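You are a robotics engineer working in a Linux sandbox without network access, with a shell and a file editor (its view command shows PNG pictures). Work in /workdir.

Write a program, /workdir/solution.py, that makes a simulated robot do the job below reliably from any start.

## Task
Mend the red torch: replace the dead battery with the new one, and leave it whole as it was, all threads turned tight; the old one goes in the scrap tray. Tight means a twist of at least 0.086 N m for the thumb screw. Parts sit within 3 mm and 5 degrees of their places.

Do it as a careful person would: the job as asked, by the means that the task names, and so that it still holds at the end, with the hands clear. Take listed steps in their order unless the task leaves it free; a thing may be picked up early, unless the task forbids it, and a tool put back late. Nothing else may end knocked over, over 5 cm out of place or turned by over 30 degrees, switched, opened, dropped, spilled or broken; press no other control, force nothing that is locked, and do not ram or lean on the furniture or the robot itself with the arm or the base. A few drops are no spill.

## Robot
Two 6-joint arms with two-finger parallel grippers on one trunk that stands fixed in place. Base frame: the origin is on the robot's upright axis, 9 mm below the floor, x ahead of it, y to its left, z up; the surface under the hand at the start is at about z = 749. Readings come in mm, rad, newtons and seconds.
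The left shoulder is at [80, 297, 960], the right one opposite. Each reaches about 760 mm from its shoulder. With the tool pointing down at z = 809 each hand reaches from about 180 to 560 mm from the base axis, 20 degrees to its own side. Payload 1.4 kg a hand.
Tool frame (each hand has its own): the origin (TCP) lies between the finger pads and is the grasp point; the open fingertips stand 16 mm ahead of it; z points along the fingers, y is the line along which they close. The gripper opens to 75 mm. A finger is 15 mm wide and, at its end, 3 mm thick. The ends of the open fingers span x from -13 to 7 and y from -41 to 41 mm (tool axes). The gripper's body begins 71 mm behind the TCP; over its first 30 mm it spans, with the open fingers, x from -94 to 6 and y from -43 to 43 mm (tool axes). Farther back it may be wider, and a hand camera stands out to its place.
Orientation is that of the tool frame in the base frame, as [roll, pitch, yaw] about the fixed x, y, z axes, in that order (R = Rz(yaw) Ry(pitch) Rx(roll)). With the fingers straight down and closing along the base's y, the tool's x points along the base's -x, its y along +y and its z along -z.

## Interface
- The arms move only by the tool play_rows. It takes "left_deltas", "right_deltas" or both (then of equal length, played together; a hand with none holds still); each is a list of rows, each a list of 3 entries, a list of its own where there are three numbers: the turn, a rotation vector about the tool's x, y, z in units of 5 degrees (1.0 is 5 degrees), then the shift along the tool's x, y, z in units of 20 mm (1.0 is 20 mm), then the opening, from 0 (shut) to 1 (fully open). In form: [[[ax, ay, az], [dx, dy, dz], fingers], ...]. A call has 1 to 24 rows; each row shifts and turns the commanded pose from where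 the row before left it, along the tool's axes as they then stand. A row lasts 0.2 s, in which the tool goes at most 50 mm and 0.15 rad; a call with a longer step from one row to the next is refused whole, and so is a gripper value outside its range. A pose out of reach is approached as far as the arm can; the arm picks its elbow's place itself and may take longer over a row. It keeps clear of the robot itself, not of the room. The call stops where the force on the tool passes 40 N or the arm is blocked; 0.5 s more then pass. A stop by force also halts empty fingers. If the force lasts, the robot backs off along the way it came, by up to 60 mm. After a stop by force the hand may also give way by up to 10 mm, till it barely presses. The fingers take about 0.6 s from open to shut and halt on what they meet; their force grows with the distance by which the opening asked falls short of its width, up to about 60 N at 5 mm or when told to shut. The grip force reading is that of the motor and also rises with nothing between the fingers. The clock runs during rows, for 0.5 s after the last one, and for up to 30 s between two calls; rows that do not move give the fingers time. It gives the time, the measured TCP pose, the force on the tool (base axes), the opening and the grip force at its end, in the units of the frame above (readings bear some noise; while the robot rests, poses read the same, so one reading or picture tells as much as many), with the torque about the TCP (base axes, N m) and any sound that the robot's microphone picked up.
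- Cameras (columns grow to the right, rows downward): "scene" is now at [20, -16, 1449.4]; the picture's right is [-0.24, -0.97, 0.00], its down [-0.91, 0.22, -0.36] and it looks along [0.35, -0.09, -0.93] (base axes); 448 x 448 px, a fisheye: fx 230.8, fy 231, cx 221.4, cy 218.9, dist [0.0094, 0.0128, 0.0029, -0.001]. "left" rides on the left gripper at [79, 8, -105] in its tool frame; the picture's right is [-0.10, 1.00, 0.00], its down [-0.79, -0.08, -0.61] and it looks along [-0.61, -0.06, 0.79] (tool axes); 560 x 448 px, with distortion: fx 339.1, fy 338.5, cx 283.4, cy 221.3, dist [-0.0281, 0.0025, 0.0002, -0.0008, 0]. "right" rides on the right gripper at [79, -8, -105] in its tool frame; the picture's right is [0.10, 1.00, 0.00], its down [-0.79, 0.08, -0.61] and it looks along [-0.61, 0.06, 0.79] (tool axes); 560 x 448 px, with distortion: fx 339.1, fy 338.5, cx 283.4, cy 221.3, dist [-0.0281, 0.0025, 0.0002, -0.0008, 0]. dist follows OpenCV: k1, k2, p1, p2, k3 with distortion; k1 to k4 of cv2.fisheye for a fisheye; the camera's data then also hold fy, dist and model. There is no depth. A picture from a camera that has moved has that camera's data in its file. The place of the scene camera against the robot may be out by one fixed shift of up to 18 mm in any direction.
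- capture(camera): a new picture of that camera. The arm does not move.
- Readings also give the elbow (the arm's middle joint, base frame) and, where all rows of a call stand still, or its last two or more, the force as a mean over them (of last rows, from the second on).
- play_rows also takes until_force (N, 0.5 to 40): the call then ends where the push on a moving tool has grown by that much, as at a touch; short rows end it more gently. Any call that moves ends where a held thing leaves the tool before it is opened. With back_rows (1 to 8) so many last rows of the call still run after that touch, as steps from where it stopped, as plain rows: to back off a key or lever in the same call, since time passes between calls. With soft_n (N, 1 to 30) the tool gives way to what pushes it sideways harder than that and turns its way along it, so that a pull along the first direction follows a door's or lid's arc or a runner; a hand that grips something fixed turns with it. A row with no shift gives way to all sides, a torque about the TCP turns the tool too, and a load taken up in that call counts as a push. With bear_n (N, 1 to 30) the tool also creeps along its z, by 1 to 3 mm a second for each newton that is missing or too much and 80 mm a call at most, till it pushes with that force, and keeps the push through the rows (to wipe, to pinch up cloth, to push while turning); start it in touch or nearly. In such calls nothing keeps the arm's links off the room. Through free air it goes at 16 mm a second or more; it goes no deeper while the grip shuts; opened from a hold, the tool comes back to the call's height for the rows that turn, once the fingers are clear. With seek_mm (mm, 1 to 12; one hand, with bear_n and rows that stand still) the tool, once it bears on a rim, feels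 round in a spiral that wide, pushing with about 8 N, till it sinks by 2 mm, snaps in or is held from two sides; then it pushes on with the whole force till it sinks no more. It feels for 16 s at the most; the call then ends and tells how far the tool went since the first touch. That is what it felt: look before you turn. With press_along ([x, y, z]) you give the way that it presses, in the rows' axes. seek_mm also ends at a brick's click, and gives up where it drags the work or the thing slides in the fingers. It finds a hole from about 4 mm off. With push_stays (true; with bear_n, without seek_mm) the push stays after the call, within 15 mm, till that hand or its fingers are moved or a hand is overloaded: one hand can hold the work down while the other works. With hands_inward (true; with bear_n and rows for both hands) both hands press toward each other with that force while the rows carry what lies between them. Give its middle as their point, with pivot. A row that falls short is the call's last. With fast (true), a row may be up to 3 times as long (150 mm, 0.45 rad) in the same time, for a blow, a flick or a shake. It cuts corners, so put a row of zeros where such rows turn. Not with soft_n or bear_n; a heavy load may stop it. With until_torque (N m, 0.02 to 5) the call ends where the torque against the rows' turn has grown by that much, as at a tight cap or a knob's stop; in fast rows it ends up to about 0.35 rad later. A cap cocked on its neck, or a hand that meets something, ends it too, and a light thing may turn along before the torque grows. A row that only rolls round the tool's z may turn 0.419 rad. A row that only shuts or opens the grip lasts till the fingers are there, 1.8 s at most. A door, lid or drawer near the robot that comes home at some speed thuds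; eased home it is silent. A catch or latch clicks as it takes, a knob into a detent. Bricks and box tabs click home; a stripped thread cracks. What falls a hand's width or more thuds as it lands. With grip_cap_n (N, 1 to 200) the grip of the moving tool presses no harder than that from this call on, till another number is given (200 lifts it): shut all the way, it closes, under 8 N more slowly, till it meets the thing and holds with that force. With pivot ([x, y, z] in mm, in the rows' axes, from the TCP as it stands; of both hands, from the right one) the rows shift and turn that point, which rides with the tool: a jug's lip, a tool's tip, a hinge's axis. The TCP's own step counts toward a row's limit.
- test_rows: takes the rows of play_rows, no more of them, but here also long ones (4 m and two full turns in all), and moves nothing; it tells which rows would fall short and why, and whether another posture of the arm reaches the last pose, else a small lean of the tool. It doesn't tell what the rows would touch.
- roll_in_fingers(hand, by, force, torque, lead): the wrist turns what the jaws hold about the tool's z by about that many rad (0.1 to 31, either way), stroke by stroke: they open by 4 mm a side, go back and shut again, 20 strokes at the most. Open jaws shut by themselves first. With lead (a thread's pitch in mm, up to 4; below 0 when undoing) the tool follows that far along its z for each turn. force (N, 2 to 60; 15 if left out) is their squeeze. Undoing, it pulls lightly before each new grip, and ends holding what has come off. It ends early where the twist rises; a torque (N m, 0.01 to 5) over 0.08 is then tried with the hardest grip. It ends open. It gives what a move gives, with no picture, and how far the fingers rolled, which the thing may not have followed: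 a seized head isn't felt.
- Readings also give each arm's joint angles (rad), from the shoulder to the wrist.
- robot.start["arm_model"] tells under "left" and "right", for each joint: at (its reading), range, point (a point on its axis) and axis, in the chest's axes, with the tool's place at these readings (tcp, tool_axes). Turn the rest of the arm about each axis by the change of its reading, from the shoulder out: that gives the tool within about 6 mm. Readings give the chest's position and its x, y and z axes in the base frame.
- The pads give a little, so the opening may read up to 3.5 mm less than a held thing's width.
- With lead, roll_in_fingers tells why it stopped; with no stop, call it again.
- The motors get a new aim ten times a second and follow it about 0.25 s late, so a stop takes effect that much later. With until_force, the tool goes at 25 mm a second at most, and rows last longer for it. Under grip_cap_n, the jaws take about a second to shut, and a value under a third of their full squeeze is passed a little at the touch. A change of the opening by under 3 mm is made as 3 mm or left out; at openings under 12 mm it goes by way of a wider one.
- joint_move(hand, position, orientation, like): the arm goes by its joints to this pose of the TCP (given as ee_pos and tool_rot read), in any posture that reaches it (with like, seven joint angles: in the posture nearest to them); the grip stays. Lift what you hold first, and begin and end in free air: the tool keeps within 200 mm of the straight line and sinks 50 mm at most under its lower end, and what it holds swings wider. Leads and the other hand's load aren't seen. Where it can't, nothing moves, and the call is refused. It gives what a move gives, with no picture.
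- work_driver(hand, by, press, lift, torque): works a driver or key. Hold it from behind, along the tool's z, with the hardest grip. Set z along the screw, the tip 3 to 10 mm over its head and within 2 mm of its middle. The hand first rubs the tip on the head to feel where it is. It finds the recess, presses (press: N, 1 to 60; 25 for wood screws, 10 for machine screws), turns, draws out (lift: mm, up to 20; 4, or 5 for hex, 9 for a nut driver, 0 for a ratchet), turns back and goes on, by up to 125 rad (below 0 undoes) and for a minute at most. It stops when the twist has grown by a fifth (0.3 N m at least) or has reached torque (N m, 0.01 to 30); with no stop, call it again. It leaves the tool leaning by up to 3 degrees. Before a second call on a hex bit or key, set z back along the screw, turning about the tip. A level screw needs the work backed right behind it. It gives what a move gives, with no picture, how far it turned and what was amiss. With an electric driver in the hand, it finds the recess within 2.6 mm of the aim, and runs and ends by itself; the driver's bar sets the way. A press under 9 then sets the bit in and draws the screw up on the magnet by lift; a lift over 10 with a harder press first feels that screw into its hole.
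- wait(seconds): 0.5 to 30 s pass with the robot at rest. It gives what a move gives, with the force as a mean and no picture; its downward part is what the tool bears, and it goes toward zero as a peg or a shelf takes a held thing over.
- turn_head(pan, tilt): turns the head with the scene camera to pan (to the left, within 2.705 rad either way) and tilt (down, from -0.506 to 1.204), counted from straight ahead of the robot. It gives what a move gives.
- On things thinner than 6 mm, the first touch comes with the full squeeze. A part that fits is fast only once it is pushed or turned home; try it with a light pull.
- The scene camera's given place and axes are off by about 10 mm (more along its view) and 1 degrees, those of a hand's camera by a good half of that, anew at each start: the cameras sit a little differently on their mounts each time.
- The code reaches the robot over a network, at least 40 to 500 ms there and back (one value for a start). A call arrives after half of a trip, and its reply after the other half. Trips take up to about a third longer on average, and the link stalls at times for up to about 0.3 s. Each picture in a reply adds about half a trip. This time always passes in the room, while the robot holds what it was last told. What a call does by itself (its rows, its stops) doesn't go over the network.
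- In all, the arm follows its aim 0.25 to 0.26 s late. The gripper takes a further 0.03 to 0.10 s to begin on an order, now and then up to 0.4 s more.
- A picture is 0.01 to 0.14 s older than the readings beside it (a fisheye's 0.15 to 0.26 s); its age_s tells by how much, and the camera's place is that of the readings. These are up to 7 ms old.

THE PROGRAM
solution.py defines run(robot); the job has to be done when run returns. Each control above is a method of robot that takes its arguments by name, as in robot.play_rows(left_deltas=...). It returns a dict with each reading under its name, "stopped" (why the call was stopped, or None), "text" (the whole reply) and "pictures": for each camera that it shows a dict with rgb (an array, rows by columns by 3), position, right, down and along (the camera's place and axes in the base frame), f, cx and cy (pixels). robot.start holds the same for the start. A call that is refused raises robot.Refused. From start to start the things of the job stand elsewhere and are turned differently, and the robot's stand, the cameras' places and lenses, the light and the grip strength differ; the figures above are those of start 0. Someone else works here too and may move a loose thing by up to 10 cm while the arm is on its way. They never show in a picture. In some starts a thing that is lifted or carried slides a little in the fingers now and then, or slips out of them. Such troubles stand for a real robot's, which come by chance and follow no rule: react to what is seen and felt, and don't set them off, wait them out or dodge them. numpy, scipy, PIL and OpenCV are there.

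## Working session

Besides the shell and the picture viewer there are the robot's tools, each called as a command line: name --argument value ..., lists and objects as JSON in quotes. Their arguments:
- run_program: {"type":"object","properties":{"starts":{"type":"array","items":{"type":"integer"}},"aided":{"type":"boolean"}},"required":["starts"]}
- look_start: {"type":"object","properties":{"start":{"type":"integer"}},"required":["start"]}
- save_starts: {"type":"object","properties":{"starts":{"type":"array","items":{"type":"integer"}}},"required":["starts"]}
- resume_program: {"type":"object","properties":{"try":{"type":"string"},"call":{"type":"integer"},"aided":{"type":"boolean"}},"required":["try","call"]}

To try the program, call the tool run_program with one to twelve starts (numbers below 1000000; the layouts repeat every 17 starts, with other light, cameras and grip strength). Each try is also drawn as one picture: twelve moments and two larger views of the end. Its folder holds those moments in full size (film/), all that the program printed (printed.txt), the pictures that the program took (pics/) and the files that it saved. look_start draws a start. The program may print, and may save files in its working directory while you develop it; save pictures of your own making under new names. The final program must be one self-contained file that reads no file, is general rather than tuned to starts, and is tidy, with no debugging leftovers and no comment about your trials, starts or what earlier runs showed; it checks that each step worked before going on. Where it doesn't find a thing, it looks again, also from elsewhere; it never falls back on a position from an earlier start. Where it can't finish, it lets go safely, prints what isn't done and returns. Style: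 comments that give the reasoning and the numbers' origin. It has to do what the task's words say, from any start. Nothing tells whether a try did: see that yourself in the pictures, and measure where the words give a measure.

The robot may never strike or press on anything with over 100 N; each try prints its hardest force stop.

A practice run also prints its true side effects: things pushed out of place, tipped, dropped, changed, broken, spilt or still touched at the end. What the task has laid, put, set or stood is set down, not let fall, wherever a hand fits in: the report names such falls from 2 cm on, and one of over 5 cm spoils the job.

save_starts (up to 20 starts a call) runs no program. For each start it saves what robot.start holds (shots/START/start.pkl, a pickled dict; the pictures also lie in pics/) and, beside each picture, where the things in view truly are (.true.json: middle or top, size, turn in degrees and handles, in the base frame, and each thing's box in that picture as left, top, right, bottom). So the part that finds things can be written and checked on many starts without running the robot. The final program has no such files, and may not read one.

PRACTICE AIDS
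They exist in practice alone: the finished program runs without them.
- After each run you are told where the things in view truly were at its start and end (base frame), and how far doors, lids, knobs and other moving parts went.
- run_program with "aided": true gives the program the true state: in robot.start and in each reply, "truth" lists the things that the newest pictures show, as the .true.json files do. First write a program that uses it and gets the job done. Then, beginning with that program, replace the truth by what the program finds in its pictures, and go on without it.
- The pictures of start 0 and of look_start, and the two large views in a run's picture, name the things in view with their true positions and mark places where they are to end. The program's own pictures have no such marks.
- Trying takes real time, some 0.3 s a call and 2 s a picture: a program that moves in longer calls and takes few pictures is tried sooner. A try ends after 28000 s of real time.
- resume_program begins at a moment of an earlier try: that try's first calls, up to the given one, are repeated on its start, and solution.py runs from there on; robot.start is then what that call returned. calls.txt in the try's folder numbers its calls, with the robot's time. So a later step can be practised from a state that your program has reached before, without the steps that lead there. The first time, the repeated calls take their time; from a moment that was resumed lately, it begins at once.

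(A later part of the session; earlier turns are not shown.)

```bash
cd /workdir; cat src/60_planning.py src/70_handling.py
```

```text
# ---------------------------------------------------------------------------------------------
# Planning which hand takes a part how, and where it puts it
# ---------------------------------------------------------------------------------------------

class Move(NamedTuple):
    arm: Arm
    reach: np.ndarray  # the tool in the part's frame before the jaws shut
    grasp: np.ndarray  # and once they have turned the part square to them
    goal: np.ndarray


def grasp_pose(part, yaw, pitch, offset=0, skew=0, roll=0):
    x, z = part.grip
    z = max(z, 1.5 + 5.8 * np.sin(pitch * DEG))  # a leaning fingertip has one corner lower
    # A leaning pad trails behind its tip, so the tip goes that much further.
    ahead = min(part.shape.points[:, 2].max() - z, 20) / 2 * np.tan(pitch * DEG) - offset
    return (shift(x, 0, z) @ turn("z", yaw) @ shift(ahead) @ turn("x", roll) @ pointing(skew, pitch)
            @ shift(0, 0, -TIP))


def free_places(rig, name, kept):
    """Poses on the bare bench where a part has room all round, and what each costs."""
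    belief = rig.belief
    x, y, yaw = (a.ravel() for a in np.meshgrid(np.arange(-380, 260, 20), np.arange(-270, 80, 20), np.arange(0, 360, 30)))
    poses = np.array([turn("z", a) for a in yaw])
    poses[:, 0, 3], poses[:, 1, 3] = x, y
    skin = belief.skin(name, name)
    skin = skin[np.unique(np.floor(skin[:, :2] / 12), axis=0, return_index=True)[1]]
    outlines = skin @ poses[:, :3, :3].transpose(0, 2, 1) + poses[:, None, :3, 3]
    taken = [apply(inv(T), shape.skin) for shape, T in Space(belief, [name]).things]
    room, spare = (rig.bench.clearance(outlines, np.vstack(taken + more)).min(1) for more in ([], kept))
    cost = norm(np.c_[x, y] - PARTS[name].parking) / 200 + np.abs(wrap(yaw)) / 360 + ramp(room, 40, 18) + 3 * (spare < 25)
    order = np.argsort(cost)
    order = order[room[order] > 18]
    kept = order[np.unique(np.c_[x // 60, y // 60, yaw][order], axis=0, return_index=True)[1]]
    return poses[kept], cost[kept]


def plan(rig, name, goals=None, care=1):
    """The cheapest chain of moves that takes a part to one of the goals, or with none given to a
    free place. Where one grasp can't serve both ends, the part is set down on the way and taken
    anew. 'care' weighs how much an upright, central grasp matters at the goal."""
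    belief, part = rig.belief, PARTS[name]
    here, seated = belief.pose(name), belief.parent[name] == "body"
    free, free_cost = free_places(rig, name, rig.bench.kept if goals is None else [])
    places = free if goals is None else np.concatenate([free, goals])

    # Columns are grasps. Rows are places, the first of them being the ways to reach for the part.
    styles = list(itertools.product((0, 180), range(0, 57, 4), part.offsets[:1 if seated else None]))
    askew = [(0, 0)] if seated else list(itertools.product(range(-30, 31, 10), (0, -10, 10)))
    reaches = np.array([[grasp_pose(part, *style, *way) for style in styles] for way in askew])
    grasps = reaches[askew.index((0, 0))]
    tools = np.concatenate([here @ reaches, places[:, None] @ grasps])
    row = np.arange(len(tools))
    at_start, given = row < len(askew), row >= len(askew) + len(free)
    at_goal = ~at_start if goals is None else given
    awkward = np.array([pitch / 50 + offset / 30 for _, pitch, offset in styles])
    extra = np.r_[np.abs(askew) @ [1 / 12, 1 / 4], free_cost, np.zeros(given.sum())]
    cost = 0.5 + extra[:, None] + np.select([given, at_start & seated], [care, 8], 1)[:, None] * awkward
    room = np.hstack([arm.room(tools) for arm in rig.arms])
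    cost = np.where(room > 0, np.tile(cost, 2) + ramp(room, 10, 0), np.inf)
    # At the torch the left hand comes from behind, where neither reflector nor handle hides its work.
    cost[given & (care > 1) | at_start & seated, len(styles):] += 2.5

    space = Space(belief, [name])

    @functools.lru_cache(maxsize=None)
    def clear(row, column):
        arm = rig.arms[column // len(styles)]
        points = hand_points(arm.hand, wide_open(part))
        X, above_tips = apply(tools[row, column % len(styles)], points), points[:, 2] < 0
        nested = given[row] or at_start[row] and seated
        return (X[above_tips, 2].min() > 6 and HAND_ROOM.gap(apply(inv(rest_pose(rig.other(arm))), X)) > 20
                and space.gap(X[above_tips | (not nested)]) > 4
                and (not at_start[row] or part.shape.gap(apply(inv(here), X)) > 2))

    while True:
        to_go = np.where(at_goal, 0, np.inf)
        for _ in range(4):
            arriving = cost + np.where(at_start, np.inf, to_go)[:, None]
            leaving = cost + arriving.min(0)
            to_go = np.where(at_goal, 0, leaving.min(1))
        first = to_go[at_start].argmin()
        if np.isinf(to_go[first]):
            raise Trouble(f"no hand can take the {name} from where it is to where it has to go")
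        chain = []
        while not at_goal[first]:
            column = leaving[first].argmin()
            chain.append((first, column, arriving[:, column].argmin()))
            first = chain[-1][2]
        blocked = [(row, column) for a, column, b in chain for row in (a, b) if not clear(row, column)]
        if not blocked:
            break
        cost[tuple(zip(*blocked))] = np.inf
    dev_say("plan", name, *[(rig.arms[c // len(styles)].hand, styles[c % len(styles)], askew[a] if at_start[a] else '', round(room[a, c]), ff(to_vector(places[b - len(askew)])[[0, 1, 5]], 0)) for a, c, b in chain])  #DEV
    moves = []
    for a, column, b in chain:
        hand, style = divmod(column, len(styles))
        moves.append(Move(rig.arms[hand], reaches[a, style] if at_start[a] else grasps[style], grasps[style],
                          places[b - len(askew)]))
    return moves


def wide_open(part):
    return min(round(part.width + 32), FULL_OPENING)
# ---------------------------------------------------------------------------------------------
# Taking parts up and setting them down
# ---------------------------------------------------------------------------------------------

PADS = shift(-1, 0, TIP - 4)  # where the pads bear on a part, in the tool frame


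def unmoved(arm, name):
    """Looks whether a thing still is where it was. If it isn't, it is searched for."""
    belief = arm.belief
    before, picture = belief.pose(name), see(arm)
    if belief.parent[name] == "body":
        return True
    belief.loosen(name, LYING)
    if belief.fit(picture, [name], 0.55) < 0.55 and not spot(arm.rig, picture, name, belief.shape[name], before):
        find(arm.rig, name, belief.shape[name], before)
        return False
    return norm(to_vector(inv(before) @ belief.pose(name))) < 8


def reach_for(rig, name, goals=None, care=1):
    """Plans a part's way and brings the open jaws round it. Returns the moves."""
    belief, part = rig.belief, PARTS[name]
    above = part.shape.points[:, 2].max() - part.grip[1] + 6
    for _ in range(6):
        moves = plan(rig, name, goals, care)
        arm, reach = moves[0][:2]
        go(arm, raised(belief.pose(name) @ reach, above + 28), wide_open(part))
        if unmoved(arm, name):
            arm.move(raised(belief.pose(name) @ reach, above))
            if unmoved(arm, name):
                arm.settle(raised(belief.pose(name) @ reach, above), 2)
                arm.settle(belief.pose(name) @ reach, 1)
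                return moves
    raise Trouble(f"the {name} doesn't stay where it is seen")


def holding(arm):
    return abs(arm.opening - PARTS[arm.held].width) < 3


def take_hold(move, name, squeeze=None):
    """Shuts the jaws, which centre the part between them and turn it square."""
    arm, belief, part = move.arm, move.arm.belief, PARTS[name]
    arm.grip(0, squeeze or part.squeeze)
    if abs(arm.opening - part.width) > 3:
        arm.grip(wide_open(part))
        raise Trouble(f"the jaws didn't get hold of the {name}")
    kept = from_vector(to_vector(belief.pose(name, arm.hand) @ move.reach) * [1, 0, 1, 0, 1, 0])
    belief.put(name, kept @ inv(move.grasp), SEATED, arm.hand)
    belief.loosen(name, spread([1, 0.15, 0.8], [0.25, 0.6, 0.3]), move.grasp @ PADS)
    arm.held, belief.load[arm.hand] = name, part.weight


def watch(arm):
    """Looks at the torch and at how the held part sits in the fingers, where it may have slid."""
    belief, name = arm.belief, arm.held
    if not holding(arm):
        raise Trouble(f"the {name} has slipped out")
    picture, pads, slide = see(arm), inv(belief.value[name]) @ PADS, spread([1, 0, 1], [0, 1.5, 0])
    belief.loosen(name, 0.4 * slide, pads)
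    share = belief.fit(picture, [name], 0.7)
    if share < 0.7:
        guesses = [PADS @ turn("y", angle) @ inv(pads) for angle in range(-30, 31, 10)]
        if not belief.refit(picture, name, guesses, 3 * slide, pads, max(share + 0.12, 0.55)):
            belief.fit(picture, [name])


def open_jaws(arm, onto, sigma):
    """Opens the jaws with no strain left in the arm, so that the hand doesn't jump."""
    belief, name = arm.belief, arm.held
    belief.load[arm.hand] = 0.0
    arm.press(arm.pose, 0 * UP, 12)
    belief.attach(name, onto, sigma)
    arm.held = None
    arm.grip(min(arm.opening + 14, FULL_OPENING))


def let_go(arm, onto, sigma):
    open_jaws(arm, onto, sigma)
    arm.move(raised(arm.pose, 45))


def set_down(arm, goal):
    belief, name = arm.belief, arm.held
    go(arm, raised(goal, 42) @ inv(belief.value[name]))
    watch(arm)
    T = goal @ inv(belief.value[name])
    arm.move(raised(T, 12), 15)
    belief.load[arm.hand] = 0.0
    arm.press(raised(T, -2), -1.0 * UP)
    if arm.pose[2, 3] > T[2, 3] + 6:
        raise Trouble(f"something is in the way under the {name}")
    let_go(arm, "cradle", LYING + spread(1, 1))
    if not unmoved(arm, name):
        print(f"The {name} has shifted since it was set down.")


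class Fitting:
    """The held part on its way into a seat, which is given in the frame of another thing."""

    def __init__(self, arm, frame, seat):
        self.arm, self.belief, self.name, self.frame, self.seat = arm, arm.belief, arm.held, frame, seat

    def tool(self, height, x=0.0, y=0.0):
        return self.belief.pose(self.frame) @ shift(x, y, height) @ self.seat @ inv(self.belief.value[self.name])

    @property
    def height(self):
        return (self.belief.pose(self.name, self.frame) - self.seat)[2, 3]

    def enter(self, rim):
        """Lowers the part past the height 'rim', where it can catch. The arm lands within about a
        millimetre; if that misses, the part is rubbed across the spot till it drops in."""
        arm = self.arm
        go(arm, self.tool(rim + 22))
        watch(arm)
        for attempt in range(5):
            arm.settle(self.tool(rim + 5), 0.8)
            watch(arm)
            arm.settle(self.tool(rim + 3), 0.6)
            dev_say("hover", inv(self.seat) @ self.belief.pose(self.name, self.frame))  #DEV
            arm.press(self.tool(rim - 7), 0 * UP, 3)
            dev_say("down", self.height)  #DEV
            if self.height > rim - 3.5:
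                star = [r * turn("z", a + 25 * attempt)[:2, 0] for a in (0, 60, 120) for r in (1, 2, 1, 0, -1, -2, -1, 0)]
                arm.drive([(self.tool(rim - 6, *2.5 * p), 0 * UP, None) for p in star])
                arm.press(self.tool(rim - 8), 0 * UP)
                dev_say("rubbed", self.height)  #DEV
            if self.height < rim - 3.5:
                return
            jolted(self.belief)
        raise Trouble(f"the {self.name} doesn't go in")


def drawn_out(arm):
    """How far the held part is over its seat. A part that sticks brings the torch up with it."""
    belief = arm.belief
    belief.loosen("body", spread([2, 1, 4], [3, 3, 0.5]))
    see(arm)
    height = Fitting(arm, "body", PARTS[arm.held].seat).height
    dev_say("out", height, belief.pose("body"))  #DEV
    jolted(belief)
    return height
```

```bash
cd /workdir; cat src/80_screws.py src/85_opening.py src/87_closing.py dev/x_open.py dev/x.py
```

```text
# ---------------------------------------------------------------------------------------------
# The thumb screws
# ---------------------------------------------------------------------------------------------

class Knob:
    """Turns a thumb screw with the fingertips, in strokes as long as the wrist allows, and carries
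    it between the torch and the block."""

    PITCH = 0.7  # M4
    HEAD = 41  # the middle of the head over the screw's tip

    def __init__(self, rig, name):
        self.belief, self.name = rig.belief, name
        choices = []
        for self.arm, self.lean in itertools.product(rig.arms, (0, 15, 24, 32, 40)):
            sweep, at_block = (np.ptp(self.span(frame)) for frame in ("body", "block"))
            choices.append((min(sweep, 2 * at_block) - self.lean, self.arm, self.lean))
        merit, self.arm, self.lean = max(choices, key=lambda choice: choice[0])
        if merit < 20:
            raise Trouble(f"no hand can work the {name}")
        self.low, self.high = self.span("body")
        self.screw, self.yaw = rig.belief.pose(name), None
        dev_say(name, self.arm.hand, self.lean, self.low, self.high)  #DEV

    def seat(self, frame):
        return (SOCKETS if frame == "block" else SCREWS)[self.name]

    def tool(self, screw, yaw, height=0.0):
        """The pads on the head of a screw at that pose. A lean brings the wrist, which stands
        beside the fingers' line, over the screw and so saves reach."""
        return shift(*apply(screw, (self.HEAD + height) * UP)) @ pointing(yaw, self.lean) @ inv(PADS)

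    def span(self, frame):
        """The least and the greatest yaw of the hand at the screw's place in the torch or the block."""
        screw = self.belief.pose(frame) @ self.seat(frame)
        yaws = bearing(screw[:3, 3] - self.arm.shoulder) + np.arange(-116, 117, 4.0)
        room = self.arm.room(np.array([[self.tool(screw, yaw, height) for yaw in yaws] for height in (0, 50)])).min(0)
        barred = np.flatnonzero(np.r_[True, room < 7, True])
        k = np.diff(barred).argmax()
        return yaws[[barred[k], max(barred[k], barred[k + 1] - 2)]]

    def look(self):
        belief, name = self.belief, self.name
        jolted(belief)
        picture = see(self.arm)
        belief.loosen(name, spread([0.1, 0.1, 1], 0.3))
        if belief.fit(picture, [name], 0.3) < 0.3:
            raise Trouble(f"the {name} isn't where it was")
        self.screw = belief.pose(name)

    def grip(self, yaw, squeeze):
        """Takes the head with the hand at that yaw, coming from afar or from the last stroke's end."""
        arm = self.arm
        if self.yaw is None:
            go(arm, self.tool(self.screw, yaw, 25), 40)
            self.look()
            arm.move(self.tool(self.screw, yaw, 2), 15)
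        else:
            self.release()
            arm.drive([(self.tool(self.screw, a), 0 * UP, 34) for a in self.yaws(yaw)], fast=True)
        self.look()
        self.yaw = yaw
        arm.settle(self.tool(self.screw, yaw), 1, 3)
        grasp = self.tool(np.eye(4), yaw - yaw_of(self.screw))
        take_hold(Move(arm, grasp, grasp, None), self.name, squeeze)

    def yaws(self, end):
        return np.linspace(self.yaw, end, int(abs(end - self.yaw) / 23.5) + 2)[1:]

    def release(self):
        """Leaves the screw standing in the cover."""
        self.arm.held, self.belief.load[self.arm.hand] = None, 0.0
        height = (inv(self.belief.pose("body") @ self.seat("body")) @ self.screw)[2, 3]
        self.belief.put(self.name, raised(self.seat("body"), height), spread([0.3, 0.3, 1], 0.3), "cover")
        self.arm.drive([(self.tool(self.screw, self.yaw), 0 * UP, jaws) for jaws in (None, 34, 34)])

    def turn(self, end, push, **options):
        """One stroke, which follows the thread. A light push keeps the torch from walking."""
        start, yaws = self.yaw, self.yaws(end)
        try:
            self.arm.drive([(self.tool(self.screw, a, (a - start) / 360 * self.PITCH), -push * UP, None) for a in yaws],
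                           fast=True, **options)
        finally:
            middle = (start + end) / 2
            self.yaw = middle + wrap(yaw_of(self.arm.pose) + 180 - middle)

    def insert(self, frame, rim):
        """Feeds the held screw into its hole in the cover or the block, and leaves it there."""
        spin = turn("z", self.span(frame).mean() + 180 - yaw_of(inv(self.belief.value[self.name])))
        fitting = Fitting(self.arm, frame, self.seat(frame) @ spin)
        fitting.enter(rim - fitting.seat[2, 3])
        self.arm.press(fitting.tool(-2), 0 * UP)
        dev_say("depth", fitting.height)  #DEV
        if fitting.height > 12:
            raise Trouble(f"the {self.name} sticks in its hole")
        let_go(self.arm, frame, SEATED)
        self.belief.put(self.name, raised(self.seat(frame), 4 * (frame == "cover")), spread([0.5, 0.5, 1], 1.2), frame)
        self.yaw = None
        self.look()


def remove_screw(rig, name):
    knob = Knob(rig, name)
    arm, sweep = knob.arm, (knob.high - knob.low) / 360
    for turns in np.arange(sweep, 14, sweep):
        knob.grip(knob.low, 50 if turns == sweep else 25)
        if turns < 4.8:  # five turns of the thread are in the body
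            knob.turn(knob.high, 2)
            continue
        # A screw that is let go at the thread's end catches again, so it is drawn up while turning.
        knob.turn(knob.high - 30, -0.5)
        knob.yaw = knob.high
        arm.press(knob.tool(knob.screw, knob.high, 15), 0 * UP)
        if drawn_out(arm) > 11:
            arm.press(raised(arm.pose, 28), 0 * UP)
            knob.insert("block", BLOCK_TOP)
            return
        arm.press(knob.tool(knob.screw, knob.high), 0 * UP)
    raise Trouble(f"the {name} doesn't come free")


def fit_screw(rig, name):
    knob = Knob(rig, name)
    knob.grip(knob.span("block").mean(), 30)
    knob.arm.press(raised(knob.arm.pose, 42), 0 * UP)
    knob.insert("cover", COVER_TOP)


def tighten_screw(rig, name):
    knob = Knob(rig, name)
    arm = knob.arm
    for _ in range(int(12 * 360 / (knob.high - knob.low))):
        knob.grip(knob.high, 30)
        try:
            knob.turn(knob.low, 2.5, until_torque=0.1)
            dev_say("twist", arm.twist)  #DEV
        except Trouble as trouble:
            dev_say(str(trouble), knob.yaw)  #DEV
            return
# ---------------------------------------------------------------------------------------------
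# Taking the torch apart
# ---------------------------------------------------------------------------------------------

def remove_cover(rig):
    """Lifting the cover prises the clip off the body's half of the handle; it stays on the cover's."""
    move = reach_for(rig, "cover")[0]
    arm = move.arm
    take_hold(move, "cover")
    arm.press(raised(arm.pose, 50), 0 * UP, 4)
    dev_true("body", "cover", "clip")  #DEV
    jolted(rig.belief)
    watch(arm)
    dev_true("body", "cover", "clip")  #DEV
    set_down(arm, move.goal)


def remove_lamp(rig):
    move = reach_for(rig, "lamp")[0]
    arm = move.arm
    take_hold(move, "lamp")
    arm.press(raised(arm.pose, 25), 0 * UP, 4)
    jolted(rig.belief)
    watch(arm)
    dev_true("body", "lamp")  #DEV
    set_down(arm, move.goal)


def remove_keeper(rig):
    """The keeper's peg holds more than the torch weighs, so it is rocked off like a tooth while
    the fingertips press on the battery."""
    belief = rig.belief
    move = reach_for(rig, "keeper")[0]
    arm = move.arm
    T = raised(belief.pose("keeper") @ move.grasp, -2.5)
    arm.press(T, -8 * UP, jaws=27)
    take_hold(move, "keeper", 200)
    pivot = belief.pose("body") @ PARTS["keeper"].seat
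    heard = len(rig.sounds)
    for angle in (5, 9, -6, 14):
        arm.press(pivot @ turn("y", -angle) @ inv(pivot) @ T, -8 * UP)
        if "pop" in " ".join(rig.sounds[heard:]):
            break
    arm.press(T, 0 * UP)
    arm.press(raised(T, 25), 0 * UP, 4)
    jolted(belief)
    watch(arm)
    dev_true("body", "keeper")  #DEV
    set_down(arm, move.goal)


def hold_down(arm):
    """Presses the body into its cradle with the shut fingertips, beside the other hand."""
    belief, other = arm.belief, arm.rig.other(arm)
    body, space, points = belief.pose("body"), Space(belief, []), hand_points(arm.hand, 0)
    other_hand = gripper(other.hand, round(other.opening), False)

    def merit(T):
        X = apply(T, points)
        apart = min(other_hand.gap(apply(inv(raised(other.pose, h)), X)) for h in (0, 20, 40))
        return min(arm.room(T), apart, 3 * space.gap(X[points[:, 2] < -10]), 18)

    places = [apply(body, p) for p in ((22, 2, 14), (-88, -7, 14))]  # on the bulkhead, on the pillar
    T = max((shift(*p) @ pointing(bearing(p - arm.shoulder) + swing, 58) @ turn("z", roll) @ shift(0, 0, -TIP)
             for p in places for swing in (0, 15, -15, 30, -30, 45, -45) for roll in (90, -90)), key=merit)
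    dev_say("hold", merit(T), T)  #DEV
    if merit(T) < 5:
        raise Trouble("there is no room to hold the torch down")
    away = raised(T @ shift(0, 0, -70), 40)
    arm.travel(away, 0)
    see(arm)
    arm.move(raised(T, 14))
    see(arm)
    arm.settle(raised(T, 8), 1.5)
    arm.press(T, -12 * UP)
    return T, away


def remove_battery(rig, goals):
    belief = rig.belief
    move = reach_for(rig, "dead battery", goals)[0]
    arm, helper = move.arm, rig.other(move.arm)
    take_hold(move, "dead battery")
    held, away = hold_down(helper)
    T = arm.pose
    for h in (10, 20, 30, 45):
        arm.press(raised(T, h), 0 * UP, 4)
    helper.press(raised(held, 12), 0 * UP, 15)
    helper.move(away)
    jolted(belief)
    watch(arm)
    dev_true("body", "dead")  #DEV
    set_down(arm, move.goal)
# ---------------------------------------------------------------------------------------------
# Putting the torch together
# ---------------------------------------------------------------------------------------------

def off_seat(arm, name, seat, doubt=1.0):
    """Looks how far a part is off its seat: a shift in mm and a turn in degrees."""
    belief = arm.belief
    jolted(belief)
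    belief.loosen(name, doubt * spread([1, 1, 1.5], 1.2))
    belief.fit(see(arm), [name])
    miss = to_vector(inv(seat) @ belief.pose(name, "body"))
    dev_say("off seat", name, miss)  #DEV
    return miss


def press_home(arm, T, jaws, forces):
    """Pushes down with the fingertips at T, harder each time, till something clicks."""
    arm.move(raised(T, 22), jaws=jaws)
    arm.settle(raised(T, 12), 1)
    arm.rig.heard("")
    for force in forces:
        arm.press(T, -force * UP, 4)
        if arm.rig.heard("click"):
            break
    arm.press(raised(T, 10), 0 * UP, 12)
    arm.move(raised(T, 40))
def main(rig,b,L,R):
    survey(rig)
    find(rig,'tray',TRAY,shift(190,-60,0));dev_true('tray');dev_say(b.pose('tray'))
    find(rig,'new battery',BATTERY,shift(170,60,0));dev_true('new');dev_say(b.pose('new battery'));dev_snap('surveyed')
    tray=[b.pose('tray')@shift(0,0,4)@turn('z',a) for a in (0,180)];seat=[b.pose('body')@BATTERY_SEAT]
    rig.bench.kept=[apply(m.goal,BATTERY.skin) for m in plan(rig,'dead battery',tray)+plan(rig,'new battery',seat,8)]
    for n in SCREWS: remove_screw(rig,n);dev_snap(n)
    remove_cover(rig);dev_snap('cover');remove_lamp(rig);dev_snap('lamp');remove_keeper(rig);dev_snap('keeper');remove_battery(rig,tray);dev_snap('battery')
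    while norm(b.pose('dead battery','tray')[:2,3])>25:
        m=reach_for(rig,'dead battery',tray)[0];take_hold(m,'dead battery');set_down(m.arm,m.goal);dev_true('dead')
    dev_snap('scrapped')
    while 1:
        m=reach_for(rig,'new battery',seat,8);take_hold(m[0],'new battery')
        if len(m)==1: break
        set_down(m[0].arm,m[0].goal);dev_true('new')
def fetch(rig,n):
    b=rig.belief
    while 1:
        m=reach_for(rig,n,[b.pose('body')@PARTS[n].seat],8);take_hold(m[0],n)
        if len(m)==1: return Fitting(m[0].arm,'body',PARTS[n].seat)
        set_down(m[0].arm,m[0].goal)
def hover(f,h):
    a=f.arm;go(a,f.tool(h+18));watch(a);a.settle(f.tool(h+2));watch(a);a.settle(f.tool(h),.6)
def main(rig,b,L,R):
    a=L if L.held else R;f=Fitting(a,'body',shift(.85)@BATTERY_SEAT);f.enter(31)
    for h in (15,5,0): a.press(f.tool(h,-2),0*UP,4);dev_say(f.height)
    for F in (5,10,15): a.press(f.tool(0),-F*UP);dev_say(f.height)
    let_go(a,'body',SEATED);off_seat(a,'new battery',BATTERY_SEAT);dev_true('body','new');dev_snap('battery in')
    for n in ('keeper','lamp','cover'):
        f=fetch(rig,n);a=f.arm;dev_snap('have '+n);hover(f,30 if n=='cover' else 16)
        for h in (20,12,8,4,0,-4,-8)[n!='cover':]: a.press(f.tool(h),0*UP,3);dev_say(h,f.height)
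        T=a.pose;let_go(a,'body',SEATED);off_seat(a,n,PARTS[n].seat);dev_true('body',n);dev_snap(n+' laid')
        if n=='keeper':
            T[:3,3]+=apply(b.pose('body'),[-87,0,22.4])-apply(T,TIP*UP)
            press_home(a,T,13,(6,10,14,18,24,30));a.grip(50);off_seat(a,n,PARTS[n].seat);dev_true('body',n);dev_snap(n+' pressed')
    dev_true('clip')
```

```bash
cd /workdir; cat src/15_kinematics.py src/20_shapes.py dev/hooks.py; cat dev/sm.sh dev/tr.sh dev/ed.py dev/build.py
```

```text
# ---------------------------------------------------------------------------------------------
# Arm kinematics. Link lengths and joint ranges are those of robot.start["arm_model"].
# ---------------------------------------------------------------------------------------------

SIDE = {"left": 1, "right": -1}
WRIST = np.array([-44.0, 0.0, -166.33])  # where the last two axes meet, in the tool frame
UPPER_ARM, FOREARM, FOREARM_BEND = 264.0, np.hypot(245, 60), np.arctan2(60, 245) / DEG
JOINT_LOW = np.array([-148, -88, FOREARM_BEND + 3, -88, 2, -118])
JOINT_HIGH = np.array([173, 118, 150, 88, 178, 118])  # the elbow stops before the hand meets the shoulder
STIFFNESS = np.array([80, 80, 80, 10, 10, 10]) * DEG  # N m per degree, measured under known loads
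FRICTION = np.array([0.1, 0.27, 0.15, 0.12, 0.16, 0.17])  # degrees by which a joint stops short
FULL_OPENING = 75.0
TIP = 16.0  # the fingertips stand this far ahead of the TCP


def shoulder(hand):
    return np.array([60.0, 300.0 * SIDE[hand], 960.0])


def pointing(yaw, pitch=0.0, roll=0.0):
    """The tool pointing down, its camera looking toward 'yaw', the fingers swung that way by 'pitch'."""
    return turn("z", yaw) @ turn("y", -pitch) @ turn("x", roll) @ turn("y", 180)


def forward(hand, q):
    """The tool pose at joint angles q, and a point on each joint's axis and its direction."""
    s = SIDE[hand]
    chain = ((shoulder(hand), "z", -s, 0), ((20, 0, 0), "y", 1, 0), ((0, 0, UPPER_ARM), "y", 1, 90),
             ((245, 0, 60), "y", 1, 90), ((0, 0, -74), "x", s, 90), ((0, 0, 0), "z", s, 0))
    T, points, axes = np.eye(4), [], []
    for (link, axis, sign, zero), angle in zip(chain, q):
        T = T @ shift(*link) @ turn(axis, sign * (angle - zero))
        points.append(T[:3, 3])
        axes.append(sign * T[:3, "xyz".index(axis)])
    return T @ shift(*WRIST) @ turn("y", 180), np.array(points), np.array(axes)


def inverse(hand, T, least_bend=0.0):
    """Joint angles for one tool pose or many, and the mm by which the arm could stretch further.
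    Where that is below 0, the angles bring the wrist as near as it gets."""
    s, R = SIDE[hand], T[..., :3, :3]
    x, y, z = np.moveaxis(R @ WRIST + T[..., :3, 3] - shoulder(hand), -1, 0)
    azimuth = np.arctan2(y, x)
    cos, sin = np.cos(azimuth)[..., None], np.sin(azimuth)[..., None]
    ahead, aside = cos * R[..., 0, :] + sin * R[..., 1, :], cos * R[..., 1, :] - sin * R[..., 0, :]
    pitch = np.arctan2(-ahead[..., 2], -R[..., 2, 2])
    swing, roll = np.arcsin(np.clip(aside[..., 2], -1, 1)), np.arctan2(-aside[..., 0], aside[..., 1])
    out, up = np.hypot(x, y) - 20 + 74 * np.sin(pitch), z + 74 * np.cos(pitch)
    c = (out ** 2 + up ** 2 - UPPER_ARM ** 2 - FOREARM ** 2) / (2 * UPPER_ARM * FOREARM)
    bend = np.arccos(np.clip(c, -1, np.cos(least_bend * DEG)))
    q1 = (np.arctan2(out, up) - np.arctan2(FOREARM * np.sin(bend), UPPER_ARM + FOREARM * np.cos(bend))) / DEG
    q2 = bend / DEG + FOREARM_BEND
    q = [-s * azimuth / DEG, q1, q2, pitch / DEG + 180 - q1 - q2, 90 + s * swing / DEG, s * roll / DEG]
    return np.stack(q, -1), (UPPER_ARM + FOREARM) * np.cos(least_bend * DEG / 2) - np.hypot(out, up)


def jacobian(hand, q):
    """The TCP's shift and turn for one degree of each joint."""
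    T, points, axes = forward(hand, q)
    return np.c_[np.cross(axes, T[:3, 3] - points) * DEG, axes].T


def torques(hand, q, point):
    """The joints' torques in N m for each newton that acts on a point of the tool."""
    T, points, axes = forward(hand, q)
    return np.cross(axes, apply(T, point) - points) / 1000
# ---------------------------------------------------------------------------------------------
# Shapes: every thing is a union of coloured convex solids, so its outline can be predicted
# for any camera and fitted to the edges of a picture.
# ---------------------------------------------------------------------------------------------

ANY, RED, DARK, PALE, METAL, YELLOW, WOOD, SHADE, MIRROR, UNSURE = range(10)


class Solid:
    """The convex hull of some points. 'outline' and 'creases' weigh its two kinds of edge in a
    fit; with both at 0 it only hides what lies behind it."""

    def __init__(self, points, colour, outline=1.0, creases=0.0):
        self.points = np.asarray(points, float)
        self.colour, self.outline, self.creases = colour, outline, creases


def box(xs, ys, zs, *style):
    return Solid(list(itertools.product(xs, ys, zs)), *style)


def ring(radius, corners=24):
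    a = (np.arange(corners) + 0.5) * 2 * np.pi / corners
    # The corners stand out a little, so that the polygon straddles the circle.
    return radius * (1 + (np.pi / corners) ** 2 / 3) * np.c_[np.cos(a), np.sin(a)]


def post(x, y, radius, zs, *style, corners=24):
    return Solid([(x + u, y + v, z) for z in zs for u, v in ring(radius, corners)], *style)


def hole(x, y, radius, z):
    """A hole's mouth in a face at the height z. Pegs are aimed at it, so its edge counts double."""
    return post(x, y, radius, (z + 0.02, z + 0.06), SHADE, 2, corners=16)


def prism(outline, zs, *style):
    return Solid([(x, y, z) for z in zs for x, y in outline], *style)


class Shape:
    def __init__(self, solids):
        self.solids = solids
        self.points = np.vstack([s.points for s in solids])
        planes, edges, self.first = [], [], []
        point_count = 0
        for k, solid in enumerate(solids):
            hull = ConvexHull(solid.points)
            # The hull comes in triangles; those in one plane make one face.
            equations = hull.equations * [1, 1, 1, 0.01]
            same = norm(equations[:, None] - equations[None]) < 1e-4
            kept, face = np.unique(same.argmax(1), return_inverse=True)
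            face = face + len(planes)
            self.first.append(len(planes))
            planes.extend(hull.equations[kept])
            for a, (corners, neighbours) in enumerate(zip(hull.simplices, hull.neighbors)):
                for c, b in enumerate(neighbours):
                    if face[a] < face[b]:
                        edges.append((*(np.delete(corners, c) + point_count), face[a], face[b], k))
            point_count += len(solid.points)
        self.planes, self.edges = np.array(planes), np.array(edges)
        self.first.append(len(planes))
        self.colour, self.outline, self.creases = (
            np.array([getattr(s, key) for s in solids]) for key in ("colour", "outline", "creases"))
        self.middle = np.array([(s.points.min(0) + s.points.max(0)) / 2 for s in solids])
        self.radius = np.array([norm(s.points - m).max() for s, m in zip(solids, self.middle)])
        # Points about 10 mm apart on its edges, for keeping it clear of other things.
        ends = self.points[self.edges[:, :2]]
        skin = np.vstack([np.linspace(a, b, int(norm(a - b) / 10) + 2) for a, b in ends])
        self.skin = skin[np.unique(np.floor(skin / 7), axis=0, return_index=True)[1]]

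    def gap(self, points):
        """The distance to the nearest of the points: 40 at most, less near corners, below 0 inside."""
        outside = np.maximum(self.points.min(0) - points, points - self.points.max(0)).max(1)
        heights = points[outside < 40] @ self.planes[:, :3].T + self.planes[:, 3]
        return np.maximum.reduceat(heights, self.first[:-1], axis=1).min(initial=40)

    def cast(self, origin, rays):
        """Distance, colour and face normal where each unit ray first meets the shape."""
        distance = np.full(len(rays), np.inf)
        colour = np.full(len(rays), ANY)
        normal = np.zeros((len(rays), 3))
        to_middle = self.middle - origin
        near = norm(to_middle) ** 2 - (rays @ to_middle.T) ** 2 < self.radius ** 2
        for k in np.flatnonzero(near.any(0)):
            which = np.flatnonzero(near[:, k])
            planes = self.planes[self.first[k]:self.first[k + 1]]
            slope = rays[which] @ planes[:, :3].T + 1e-12
            t = -(planes[:, :3] @ origin + planes[:, 3]) / slope
            entries = np.where(slope < 0, t, -np.inf)
            enter, leave = entries.max(1), np.where(slope > 0, t, np.inf).min(1)
            hit = (enter < leave) & (enter > 0) & (enter < distance[which])
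            distance[which[hit]], colour[which[hit]] = enter[hit], self.colour[k]
            normal[which[hit]] = planes[entries[hit].argmax(1), :3]
        return distance, colour, normal


def cast(scene, rays):
    """Shape.cast for a list of (shape, its pose in the camera frame)."""
    distance = np.full(len(rays), np.inf)
    colour = np.full(len(rays), ANY)
    normal = np.zeros((len(rays), 3))
    for shape, T in scene:
        d, c, n = shape.cast(inv(T)[:3, 3], rays @ T[:3, :3])
        nearer = d < distance
        distance[nearer], colour[nearer], normal[nearer] = d[nearer], c[nearer], n[nearer] @ T[:3, :3].T
    return distance, colour, normal
# development hooks
import pickle, os, base64, zlib, traceback, time
np.set_printoptions(precision=2, suppress=True, linewidth=200)
class DEV:
    log=[]; n=0; verbose=True; truth={}; snaps={}; draw=True; out='.'; t0=time.time(); torch=None; rig=None
import builtins
def print(*a,**k):
    if DEV.rig is None: builtins.print(*a,**k)
    else:
        with open('trace.txt','a') as f: builtins.print(*a,file=f)
def ff(v,d=1): return ' '.join(f'{x:.{d}f}' for x in v)
def dev_truth(reply):
    for t in reply.get('truth') or []:
        if 'centre' in t: DEV.truth[t['name']]=t
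    if DEV.torch is None and 'case cover' in DEV.truth:
        t=DEV.truth['case cover'];DEV.torch=shift(*t['centre'][:2],t['foot_top_z'][0])@turn('z',t['yaw'])@shift(0,-14.5,-40)
def dev_state(b):
    d=dict(b.__dict__);d['shape']={n:[k for k,v in globals().items() if v is s][0] for n,s in b.shape.items()}
    return pickle.dumps(d)
def dev_restore(b,blob):
    d=pickle.loads(blob);d['shape']={n:globals().get(k,SCREW) for n,k in d['shape'].items()};b.__dict__.update(d)
def dev_call(rig,control,k,o):
    DEV.n+=1;dev_truth(o);o=dict(o);o['n']=DEV.n
    o['pictures']={c:{a:(None if a=='rgb' else v) for a,v in p.items()}|{'key':p['rgb'][200,200:208].tobytes()} for c,p in (o.get('pictures') or {}).items()}
    if control=='capture': o['belief']=zlib.compress(dev_state(rig.belief))
    else: o['arms']={a.hand:(a.command,a.lag,a.pose) for a in rig.arms}
    DEV.log.append((control,k,o))
    if control=='capture' or not DEV.verbose: return
    for h in [h for h in SIDE if h+'_deltas' in k or k.get('hand')==h] or ['left']:
        a=getattr(rig,h);T=a.pose;R=a.base[:3,:3];r=rig.readings
        e=Rotation.from_matrix((T@turn('y',180))[:3,:3]).as_euler('ZYX',degrees=True)*[1,-1,1]
        extra={a:b for a,b in o.items() if not a.startswith(('left','right','chest','head','clock','text','pictures','truth','stopped in','stops so','arms')) and b is not None and a!='n'}
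        opt=' '.join(f'{a}={b}' for a,b in k.items() if not a.endswith('deltas') and a!='hand')
        print(f"{DEV.n} t{r['clock']:.0f} {h[0].upper()}{len(k.get(h+'_deltas',[])) or control} {opt} tip[{ff(apply(T,TIP*UP))}] r[{ff(e)}] push[{ff(a.push)}] Mz{r[h+'_moment'][2]} o{r[h+'_opening']} g{r[h+'_grip_force']:.0f}",extra or '')
def dev_spot(name,L):
    if DEV.verbose: print('   spot',name,'; '.join(f'{s:.2f} [{ff(T[:3,3],0)} {yaw_of(T):.0f}]' for s,T in L[:3]))
def dev_fit(b,pic,names,m,d,share,enough):
    found,poses,z=m.found,m.poses,m.z
    if enough>1: return
    if m.count<8:
        if DEV.verbose: print("   fit: not in view",names[0])
        return
    if DEV.verbose: print(f"   fit {DEV.n}{pic.camera[0]} {share:.2f}{'' if share>=enough else ' NO'} z{norm(z):.1f}",'; '.join(f"{n} {e.agreement(T):.2f}/{len(e)}"+(f" [{ff(x)}]" if i==0 else '') for i,(n,e,T,x) in enumerate(zip(names,found,poses,d.reshape(-1,6)))))
    if not DEV.draw: return
    s=2
    if not hasattr(pic,'im'): pic.im=cv2.resize(np.clip(255*(np.maximum(pic.rgb[...,::-1],0)/255.)**.8,0,255).astype(np.uint8),None,fx=s,fy=s,interpolation=cv2.INTER_CUBIC);pic.n=DEV.n
    for E,T in zip(found,poses):
        if not len(E): continue
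        r,t,_=E.residuals(T,2.);u=(pic.project(apply(T,E.points))+.5)*s-.5
        for a,m,c in zip(u,r,t):
            cv2.circle(pic.im,tuple(np.rint(a*16).astype(int)),16,(255,0,255) if share<enough else (0,255,0) if abs(m)<.6 and c>.12 else (0,255,255) if abs(m)<1.2 and c>.12 else (255,128,0),-1,cv2.LINE_AA,4)
    cv2.imwrite(f'{DEV.out}/fit_{pic.n:04d}.jpg',pic.im[::-1,::-1],[cv2.IMWRITE_JPEG_QUALITY,80])
def dev_save():
    pickle.dump(DEV.log,open('log.pkl','wb'));pickle.dump(DEV.snaps,open('snaps.pkl','wb'))
def dev_snap(tag=''):
    rig=DEV.rig
    if rig is None: return
    print('== SNAP',DEV.n,tag,f'({time.time()-DEV.t0:.0f} s)')
    if DEV.n in DEV.snaps: return
    DEV.snaps[DEV.n]=zlib.compress(pickle.dumps((dev_state(rig.belief),{h:{k:v for k,v in getattr(rig,h).__dict__.items() if k not in('rig','belief')} for h in SIDE},rig.readings|{'pictures':{}},DEV.torch,rig.bench.__dict__)))
def dev_resume(rig,resume):
    st,arms,readings,DEV.torch,rig.bench.__dict__=pickle.loads(zlib.decompress(base64.b64decode(resume[1])));DEV.n=resume[0]
    dev_restore(rig.belief,st)
    for h in SIDE: getattr(rig,h).__dict__.update(arms[h])
def dev_say(*a): print('   >',*[ff(x) if isinstance(x,np.ndarray) and x.ndim==1 else ff(to_vector(x)) if isinstance(x,np.ndarray) else round(float(x),2) if isinstance(x,(float,np.floating)) else x for x in a])
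def dev_true(*names):
    if DEV.rig is None: return
    for t in DEV.rig.readings.get('truth') or []:
        if 'centre' in t and any(n in t['name'] for n in names):
            T=inv(DEV.torch)@shift(*t['centre']);print('    true',t['name'],ff(T[:3,3]),'yaw',round(wrap(t.get('yaw',0)-yaw_of(DEV.torch))),'tilt',t.get('tilt'),ff(np.array(t.get('foot_top_z',[0,0]))-DEV.torch[2,3],0))
def run(robot):
    rig=DEV.rig=Rig(robot);DEV.log.append(('start',{},dict(robot.start)))
    try:
        if RESUME: dev_resume(rig,RESUME)
        dev_truth(robot.start)
        main(rig,rig.belief,rig.left,rig.right)
    except Exception as e: builtins.print("FAILED",repr(e));print(traceback.format_exc()[-900:])
    finally: dev_snap('end');dev_save()
#!/bin/bash
# summary of a trace: sm.sh 049_0 [from] [to]
d=/workdir/runs/${1%_*}_start${1#*_}
awk -v a=${2:-0} -v b=${3:-99999} '/^[0-9]+ t/{n=$1} /^   fit [0-9]/{n=$2+0} n>=a&&n<=b' $d/trace.txt | grep -E '^   >|SNAP|NO z|stopped|heard|^    true|^[A-Z]' | grep -v -E '> plan|> hover|> depth|^Traceback' | sed -E "s/^   > //; s/^    true/T/; s/== SNAP/#/; s/ \([0-9]+ s\)//; s/ t[0-9]+ .*push/ push/; s/ Mz.*\{/ /; s/; the commanded.*//; s/^   fit ([0-9]+[lr] [0-9.]+) NO z[0-9.]+ ([a-z ]+) .*/NO \1 \2/" | cut -c1-${W:-100} | tr '\n' '|'; echo
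#!/bin/bash
# tr.sh 031_0 from to [width]
d=/workdir/runs/${1%_*}_start${1#*_}
awk -v a=$2 -v b=$3 '/^[0-9]+ t/{n=$1} /^   fit [0-9]/{n=$2+0} n>=a&&n<=b' $d/trace.txt | sed -E 's/; (front|rear) screw [0-9.]+\/[0-9]+//g; s/; the commanded pose.*//; s/grip_cap_n/cap/; s/ Mz-?0\.0[0-9]?//' | cut -c1-${4:-170}
def sub(f,a,b):
    import glob
    f=glob.glob(f'/workdir/src/{f}*')[0] if f[0].isdigit() else f
    s=open(f).read();assert s.count(a)==1,(f,a,s.count(a));open(f,'w').write(s.replace(a,b))
def func(f,name,new):
    """replace a def (top level or method) by new text"""
    import glob,ast
    f=glob.glob(f'/workdir/src/{f}*')[0];s=open(f).read();L=s.split('\n')
    n=[n for n in ast.walk(ast.parse(s)) if isinstance(n,(ast.FunctionDef,ast.ClassDef)) and n.name==name];assert len(n)==1,(name,len(n));n=n[0]
    a=min([n.lineno]+[d.lineno for d in n.decorator_list])
    L[a-1:n.end_lineno]=new.strip('\n').split('\n') if new else []
    import re
    open(f,'w').write(re.sub(r'\n{4,}','\n\n\n','\n'.join(L)))
"""build.py final | build.py script.py [run call]"""
import sys,glob,pickle,base64,re
parts=[open(f).read().rstrip('\n')+'\n' for f in sorted(glob.glob('/workdir/src/*.py'))]
s='\n\n'.join(parts)
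if sys.argv[1]=='final':
    s=''.join(l for l in s.splitlines(True) if not l.rstrip().endswith('#DEV'))
else:
    s+='\n'+open('/workdir/dev/hooks.py').read()
    r=None
    if len(sys.argv)>2:
        d=glob.glob(f'/workdir/runs/{sys.argv[2]}*')[0];n=int(sys.argv[3]);r=(n,base64.b64encode(pickle.load(open(d+'/snaps.pkl','rb'))[n]).decode())
    s+=f'RESUME={r!r}\n'+open(sys.argv[1]).read()
open('/workdir/solution.py','w').write(s)
compile(s,'solution.py','exec')
```

```bash
cd /workdir; dev/tr.sh 051_4 391 422 200
```

```text
391 t633 L16  tip[-311.0 75.9 41.4] r[30.1 2.1 0.1] push[0.0 -0.2 0.2] o66.0 g0 
   fit 392l 0.85 z2.7 cradle 0.82/55 [-0.6 1.5 -2.1 0.2 0.3 0.0]; block 0.89/88; body 0.78/16
   fit 392l 0.89 z0.8 lamp 0.89/191 [-0.6 -0.0 0.2 -0.2 0.3 -0.3]
393 t635 L2  tip[-311.8 72.6 12.4] r[29.9 1.7 -0.1] push[-0.1 -0.1 1.4] o66.0 g0 
   fit 394l 0.77 z1.8 cradle 0.63/72 [0.1 -1.0 -0.4 0.2 0.1 -0.1]; block 0.88/91; body 0.78/18
   fit 394l 0.88 z0.7 lamp 0.88/210 [0.7 -0.0 -0.1 -0.0 -0.1 -0.3]
395 t637 L1  tip[-311.6 75.5 1.8] r[29.7 2.0 -0.3] push[-0.0 -0.1 -0.0] o66.0 g0 
396 t638 L1  tip[-310.3 74.0 2.6] r[30.2 1.9 -0.2] push[-0.1 0.1 -0.9] o66.0 g0 
397 t639 L1  tip[-311.4 74.9 2.2] r[29.8 1.8 -0.2] push[0.1 -0.0 -0.5] o66.0 g0 
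398 t640 L1  tip[-309.7 73.6 2.3] r[29.2 1.8 -0.1] push[0.0 -0.0 -0.6] o66.0 g0 
399 t642 L2 cap=30 tip[-309.6 73.5 2.3] r[29.3 1.8 -0.1] push[0.0 -0.0 -0.4] o33.5 g26 
== SNAP 399 have lamp (552 s)
400 t644 L2  tip[-309.6 72.6 46.1] r[29.3 1.6 -0.2] push[-0.0 0.1 0.7] o33.4 g26 
401 t649 L24  tip[13.1 0.4 89.9] r[0.2 8.1 0.0] push[-0.2 0.1 0.0] o33.4 g26 
402 t650 L1  tip[13.1 0.4 89.9] r[0.2 8.1 0.0] push[-0.2 0.1 0.0] o33.4 g26 
   fit 403l 0.97 z2.7 cradle 0.98/109 [0.5 -1.6 0.1 -0.2 -0.0 -0.0]; block 0.00/0; body 0.97/208
   fit 403l 0.97 z6.6 lamp 0.97/159 [-3.5 -0.1 0.5 -0.0 -4.4 0.1]
404 t652 L2  tip[7.4 -1.3 71.0] r[-0.2 4.0 -0.0] push[-0.5 -0.3 -0.0] o33.4 g26 
405 t653 L1  tip[6.3 -1.1 71.4] r[-0.1 3.7 -0.3] push[-0.1 -0.0 -0.3] o33.4 g26 
406 t654 L1  tip[7.3 -2.1 69.5] r[-0.2 3.3 -0.0] push[0.7 -0.0 -0.2] o33.4 g26 
407 t656 L1  tip[5.6 -2.0 69.8] r[-0.1 3.2 -0.5] push[0.5 0.2 -0.1] o33.4 g26 
   fit 408l 0.99 z1.1 cradle 0.98/127 [-0.4 0.0 0.3 -0.1 0.1 -0.0]; block 0.00/0; body 0.99/231
   fit 408l 1.00 z2.0 lamp 1.00/192 [0.1 -0.0 -0.0 0.1 -1.3 0.0]
409 t657 L1  tip[0.7 -4.4 68.1] r[-0.1 2.4 -0.4] push[-0.5 -0.0 -0.0] o33.4 g26 
410 t658 L2  tip[1.7 -2.5 66.0] r[0.0 2.6 -0.4] push[-0.8 -0.1 0.6] o33.4 g26 
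411 t660 L2  tip[0.3 -3.7 63.5] r[-0.4 1.9 -0.5] push[-0.3 -0.1 1.2] o33.4 g26 
412 t661 L2  tip[1.4 -3.1 64.6] r[-0.1 1.9 -0.3] push[0.2 -0.1 0.6] o33.4 g26 
413 t662 L2  tip[2.4 -2.7 60.8] r[-0.1 2.2 -0.7] push[-0.1 0.2 0.7] o33.4 g26 
   > 12 6.77
414 t664 L2  tip[3.1 -3.2 54.5] r[-0.4 2.0 -0.5] push[-0.1 0.0 1.5] o33.4 g32 
   > 8 0.49
415 t665 L2  tip[2.9 -1.2 53.7] r[0.0 1.9 -0.5] push[0.2 0.0 0.5] o33.4 g31 
   > 4 -0.28
416 t666 L2  tip[3.7 -3.2 53.7] r[-0.4 1.9 -0.4] push[0.4 0.0 -0.7] o33.4 g32 
   > 0 -0.28
417 t668 L2  tip[3.8 -2.0 53.8] r[-0.3 2.1 -0.4] push[0.3 -0.0 -1.7] o33.4 g31 
   > -4 -0.21
418 t669 L2  tip[4.5 -2.9 53.9] r[-0.0 2.1 -0.4] push[0.6 0.1 -2.9] o33.4 g31 
   > -8 -0.14
419 t670 L2  tip[4.0 -2.3 54.8] r[0.0 2.0 -0.4] push[0.3 -0.0 -0.4] o33.4 g31 
420 t671 L2  tip[3.7 -2.5 54.8] r[0.0 1.9 -0.5] push[0.4 0.1 -0.4] o47.5 g0 
421 t672 L2  tip[-9.1 -5.0 92.2] r[-0.1 1.2 -0.7] push[0.1 -0.0 1.4] o47.5 g0 
   fit 422l 0.98 z1.2 cradle 0.97/122 [0.0 -0.1 0.5 -0.0 0.1 -0.0]; block 0.00/0; body 0.98/257
   fit 422l 0.99 z1.5 lamp 0.99/181 [-0.8 1.2 -0.7 -0.0 -0.3 -0.6]
   > off seat lamp -13.6 -1.7 0.1 0.0 0.0 -0.4
    true side lamp -9.6 -1.2 58.0 yaw -1 tilt 0 53 62
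    true torch body 4.2 14.6 37.0 yaw 0 tilt 0 1 73
== SNAP 422 lamp laid (582 s)
   > plan cover ('left', (0, 4, 0), (0, 0), 15, '4 0 -0')
```

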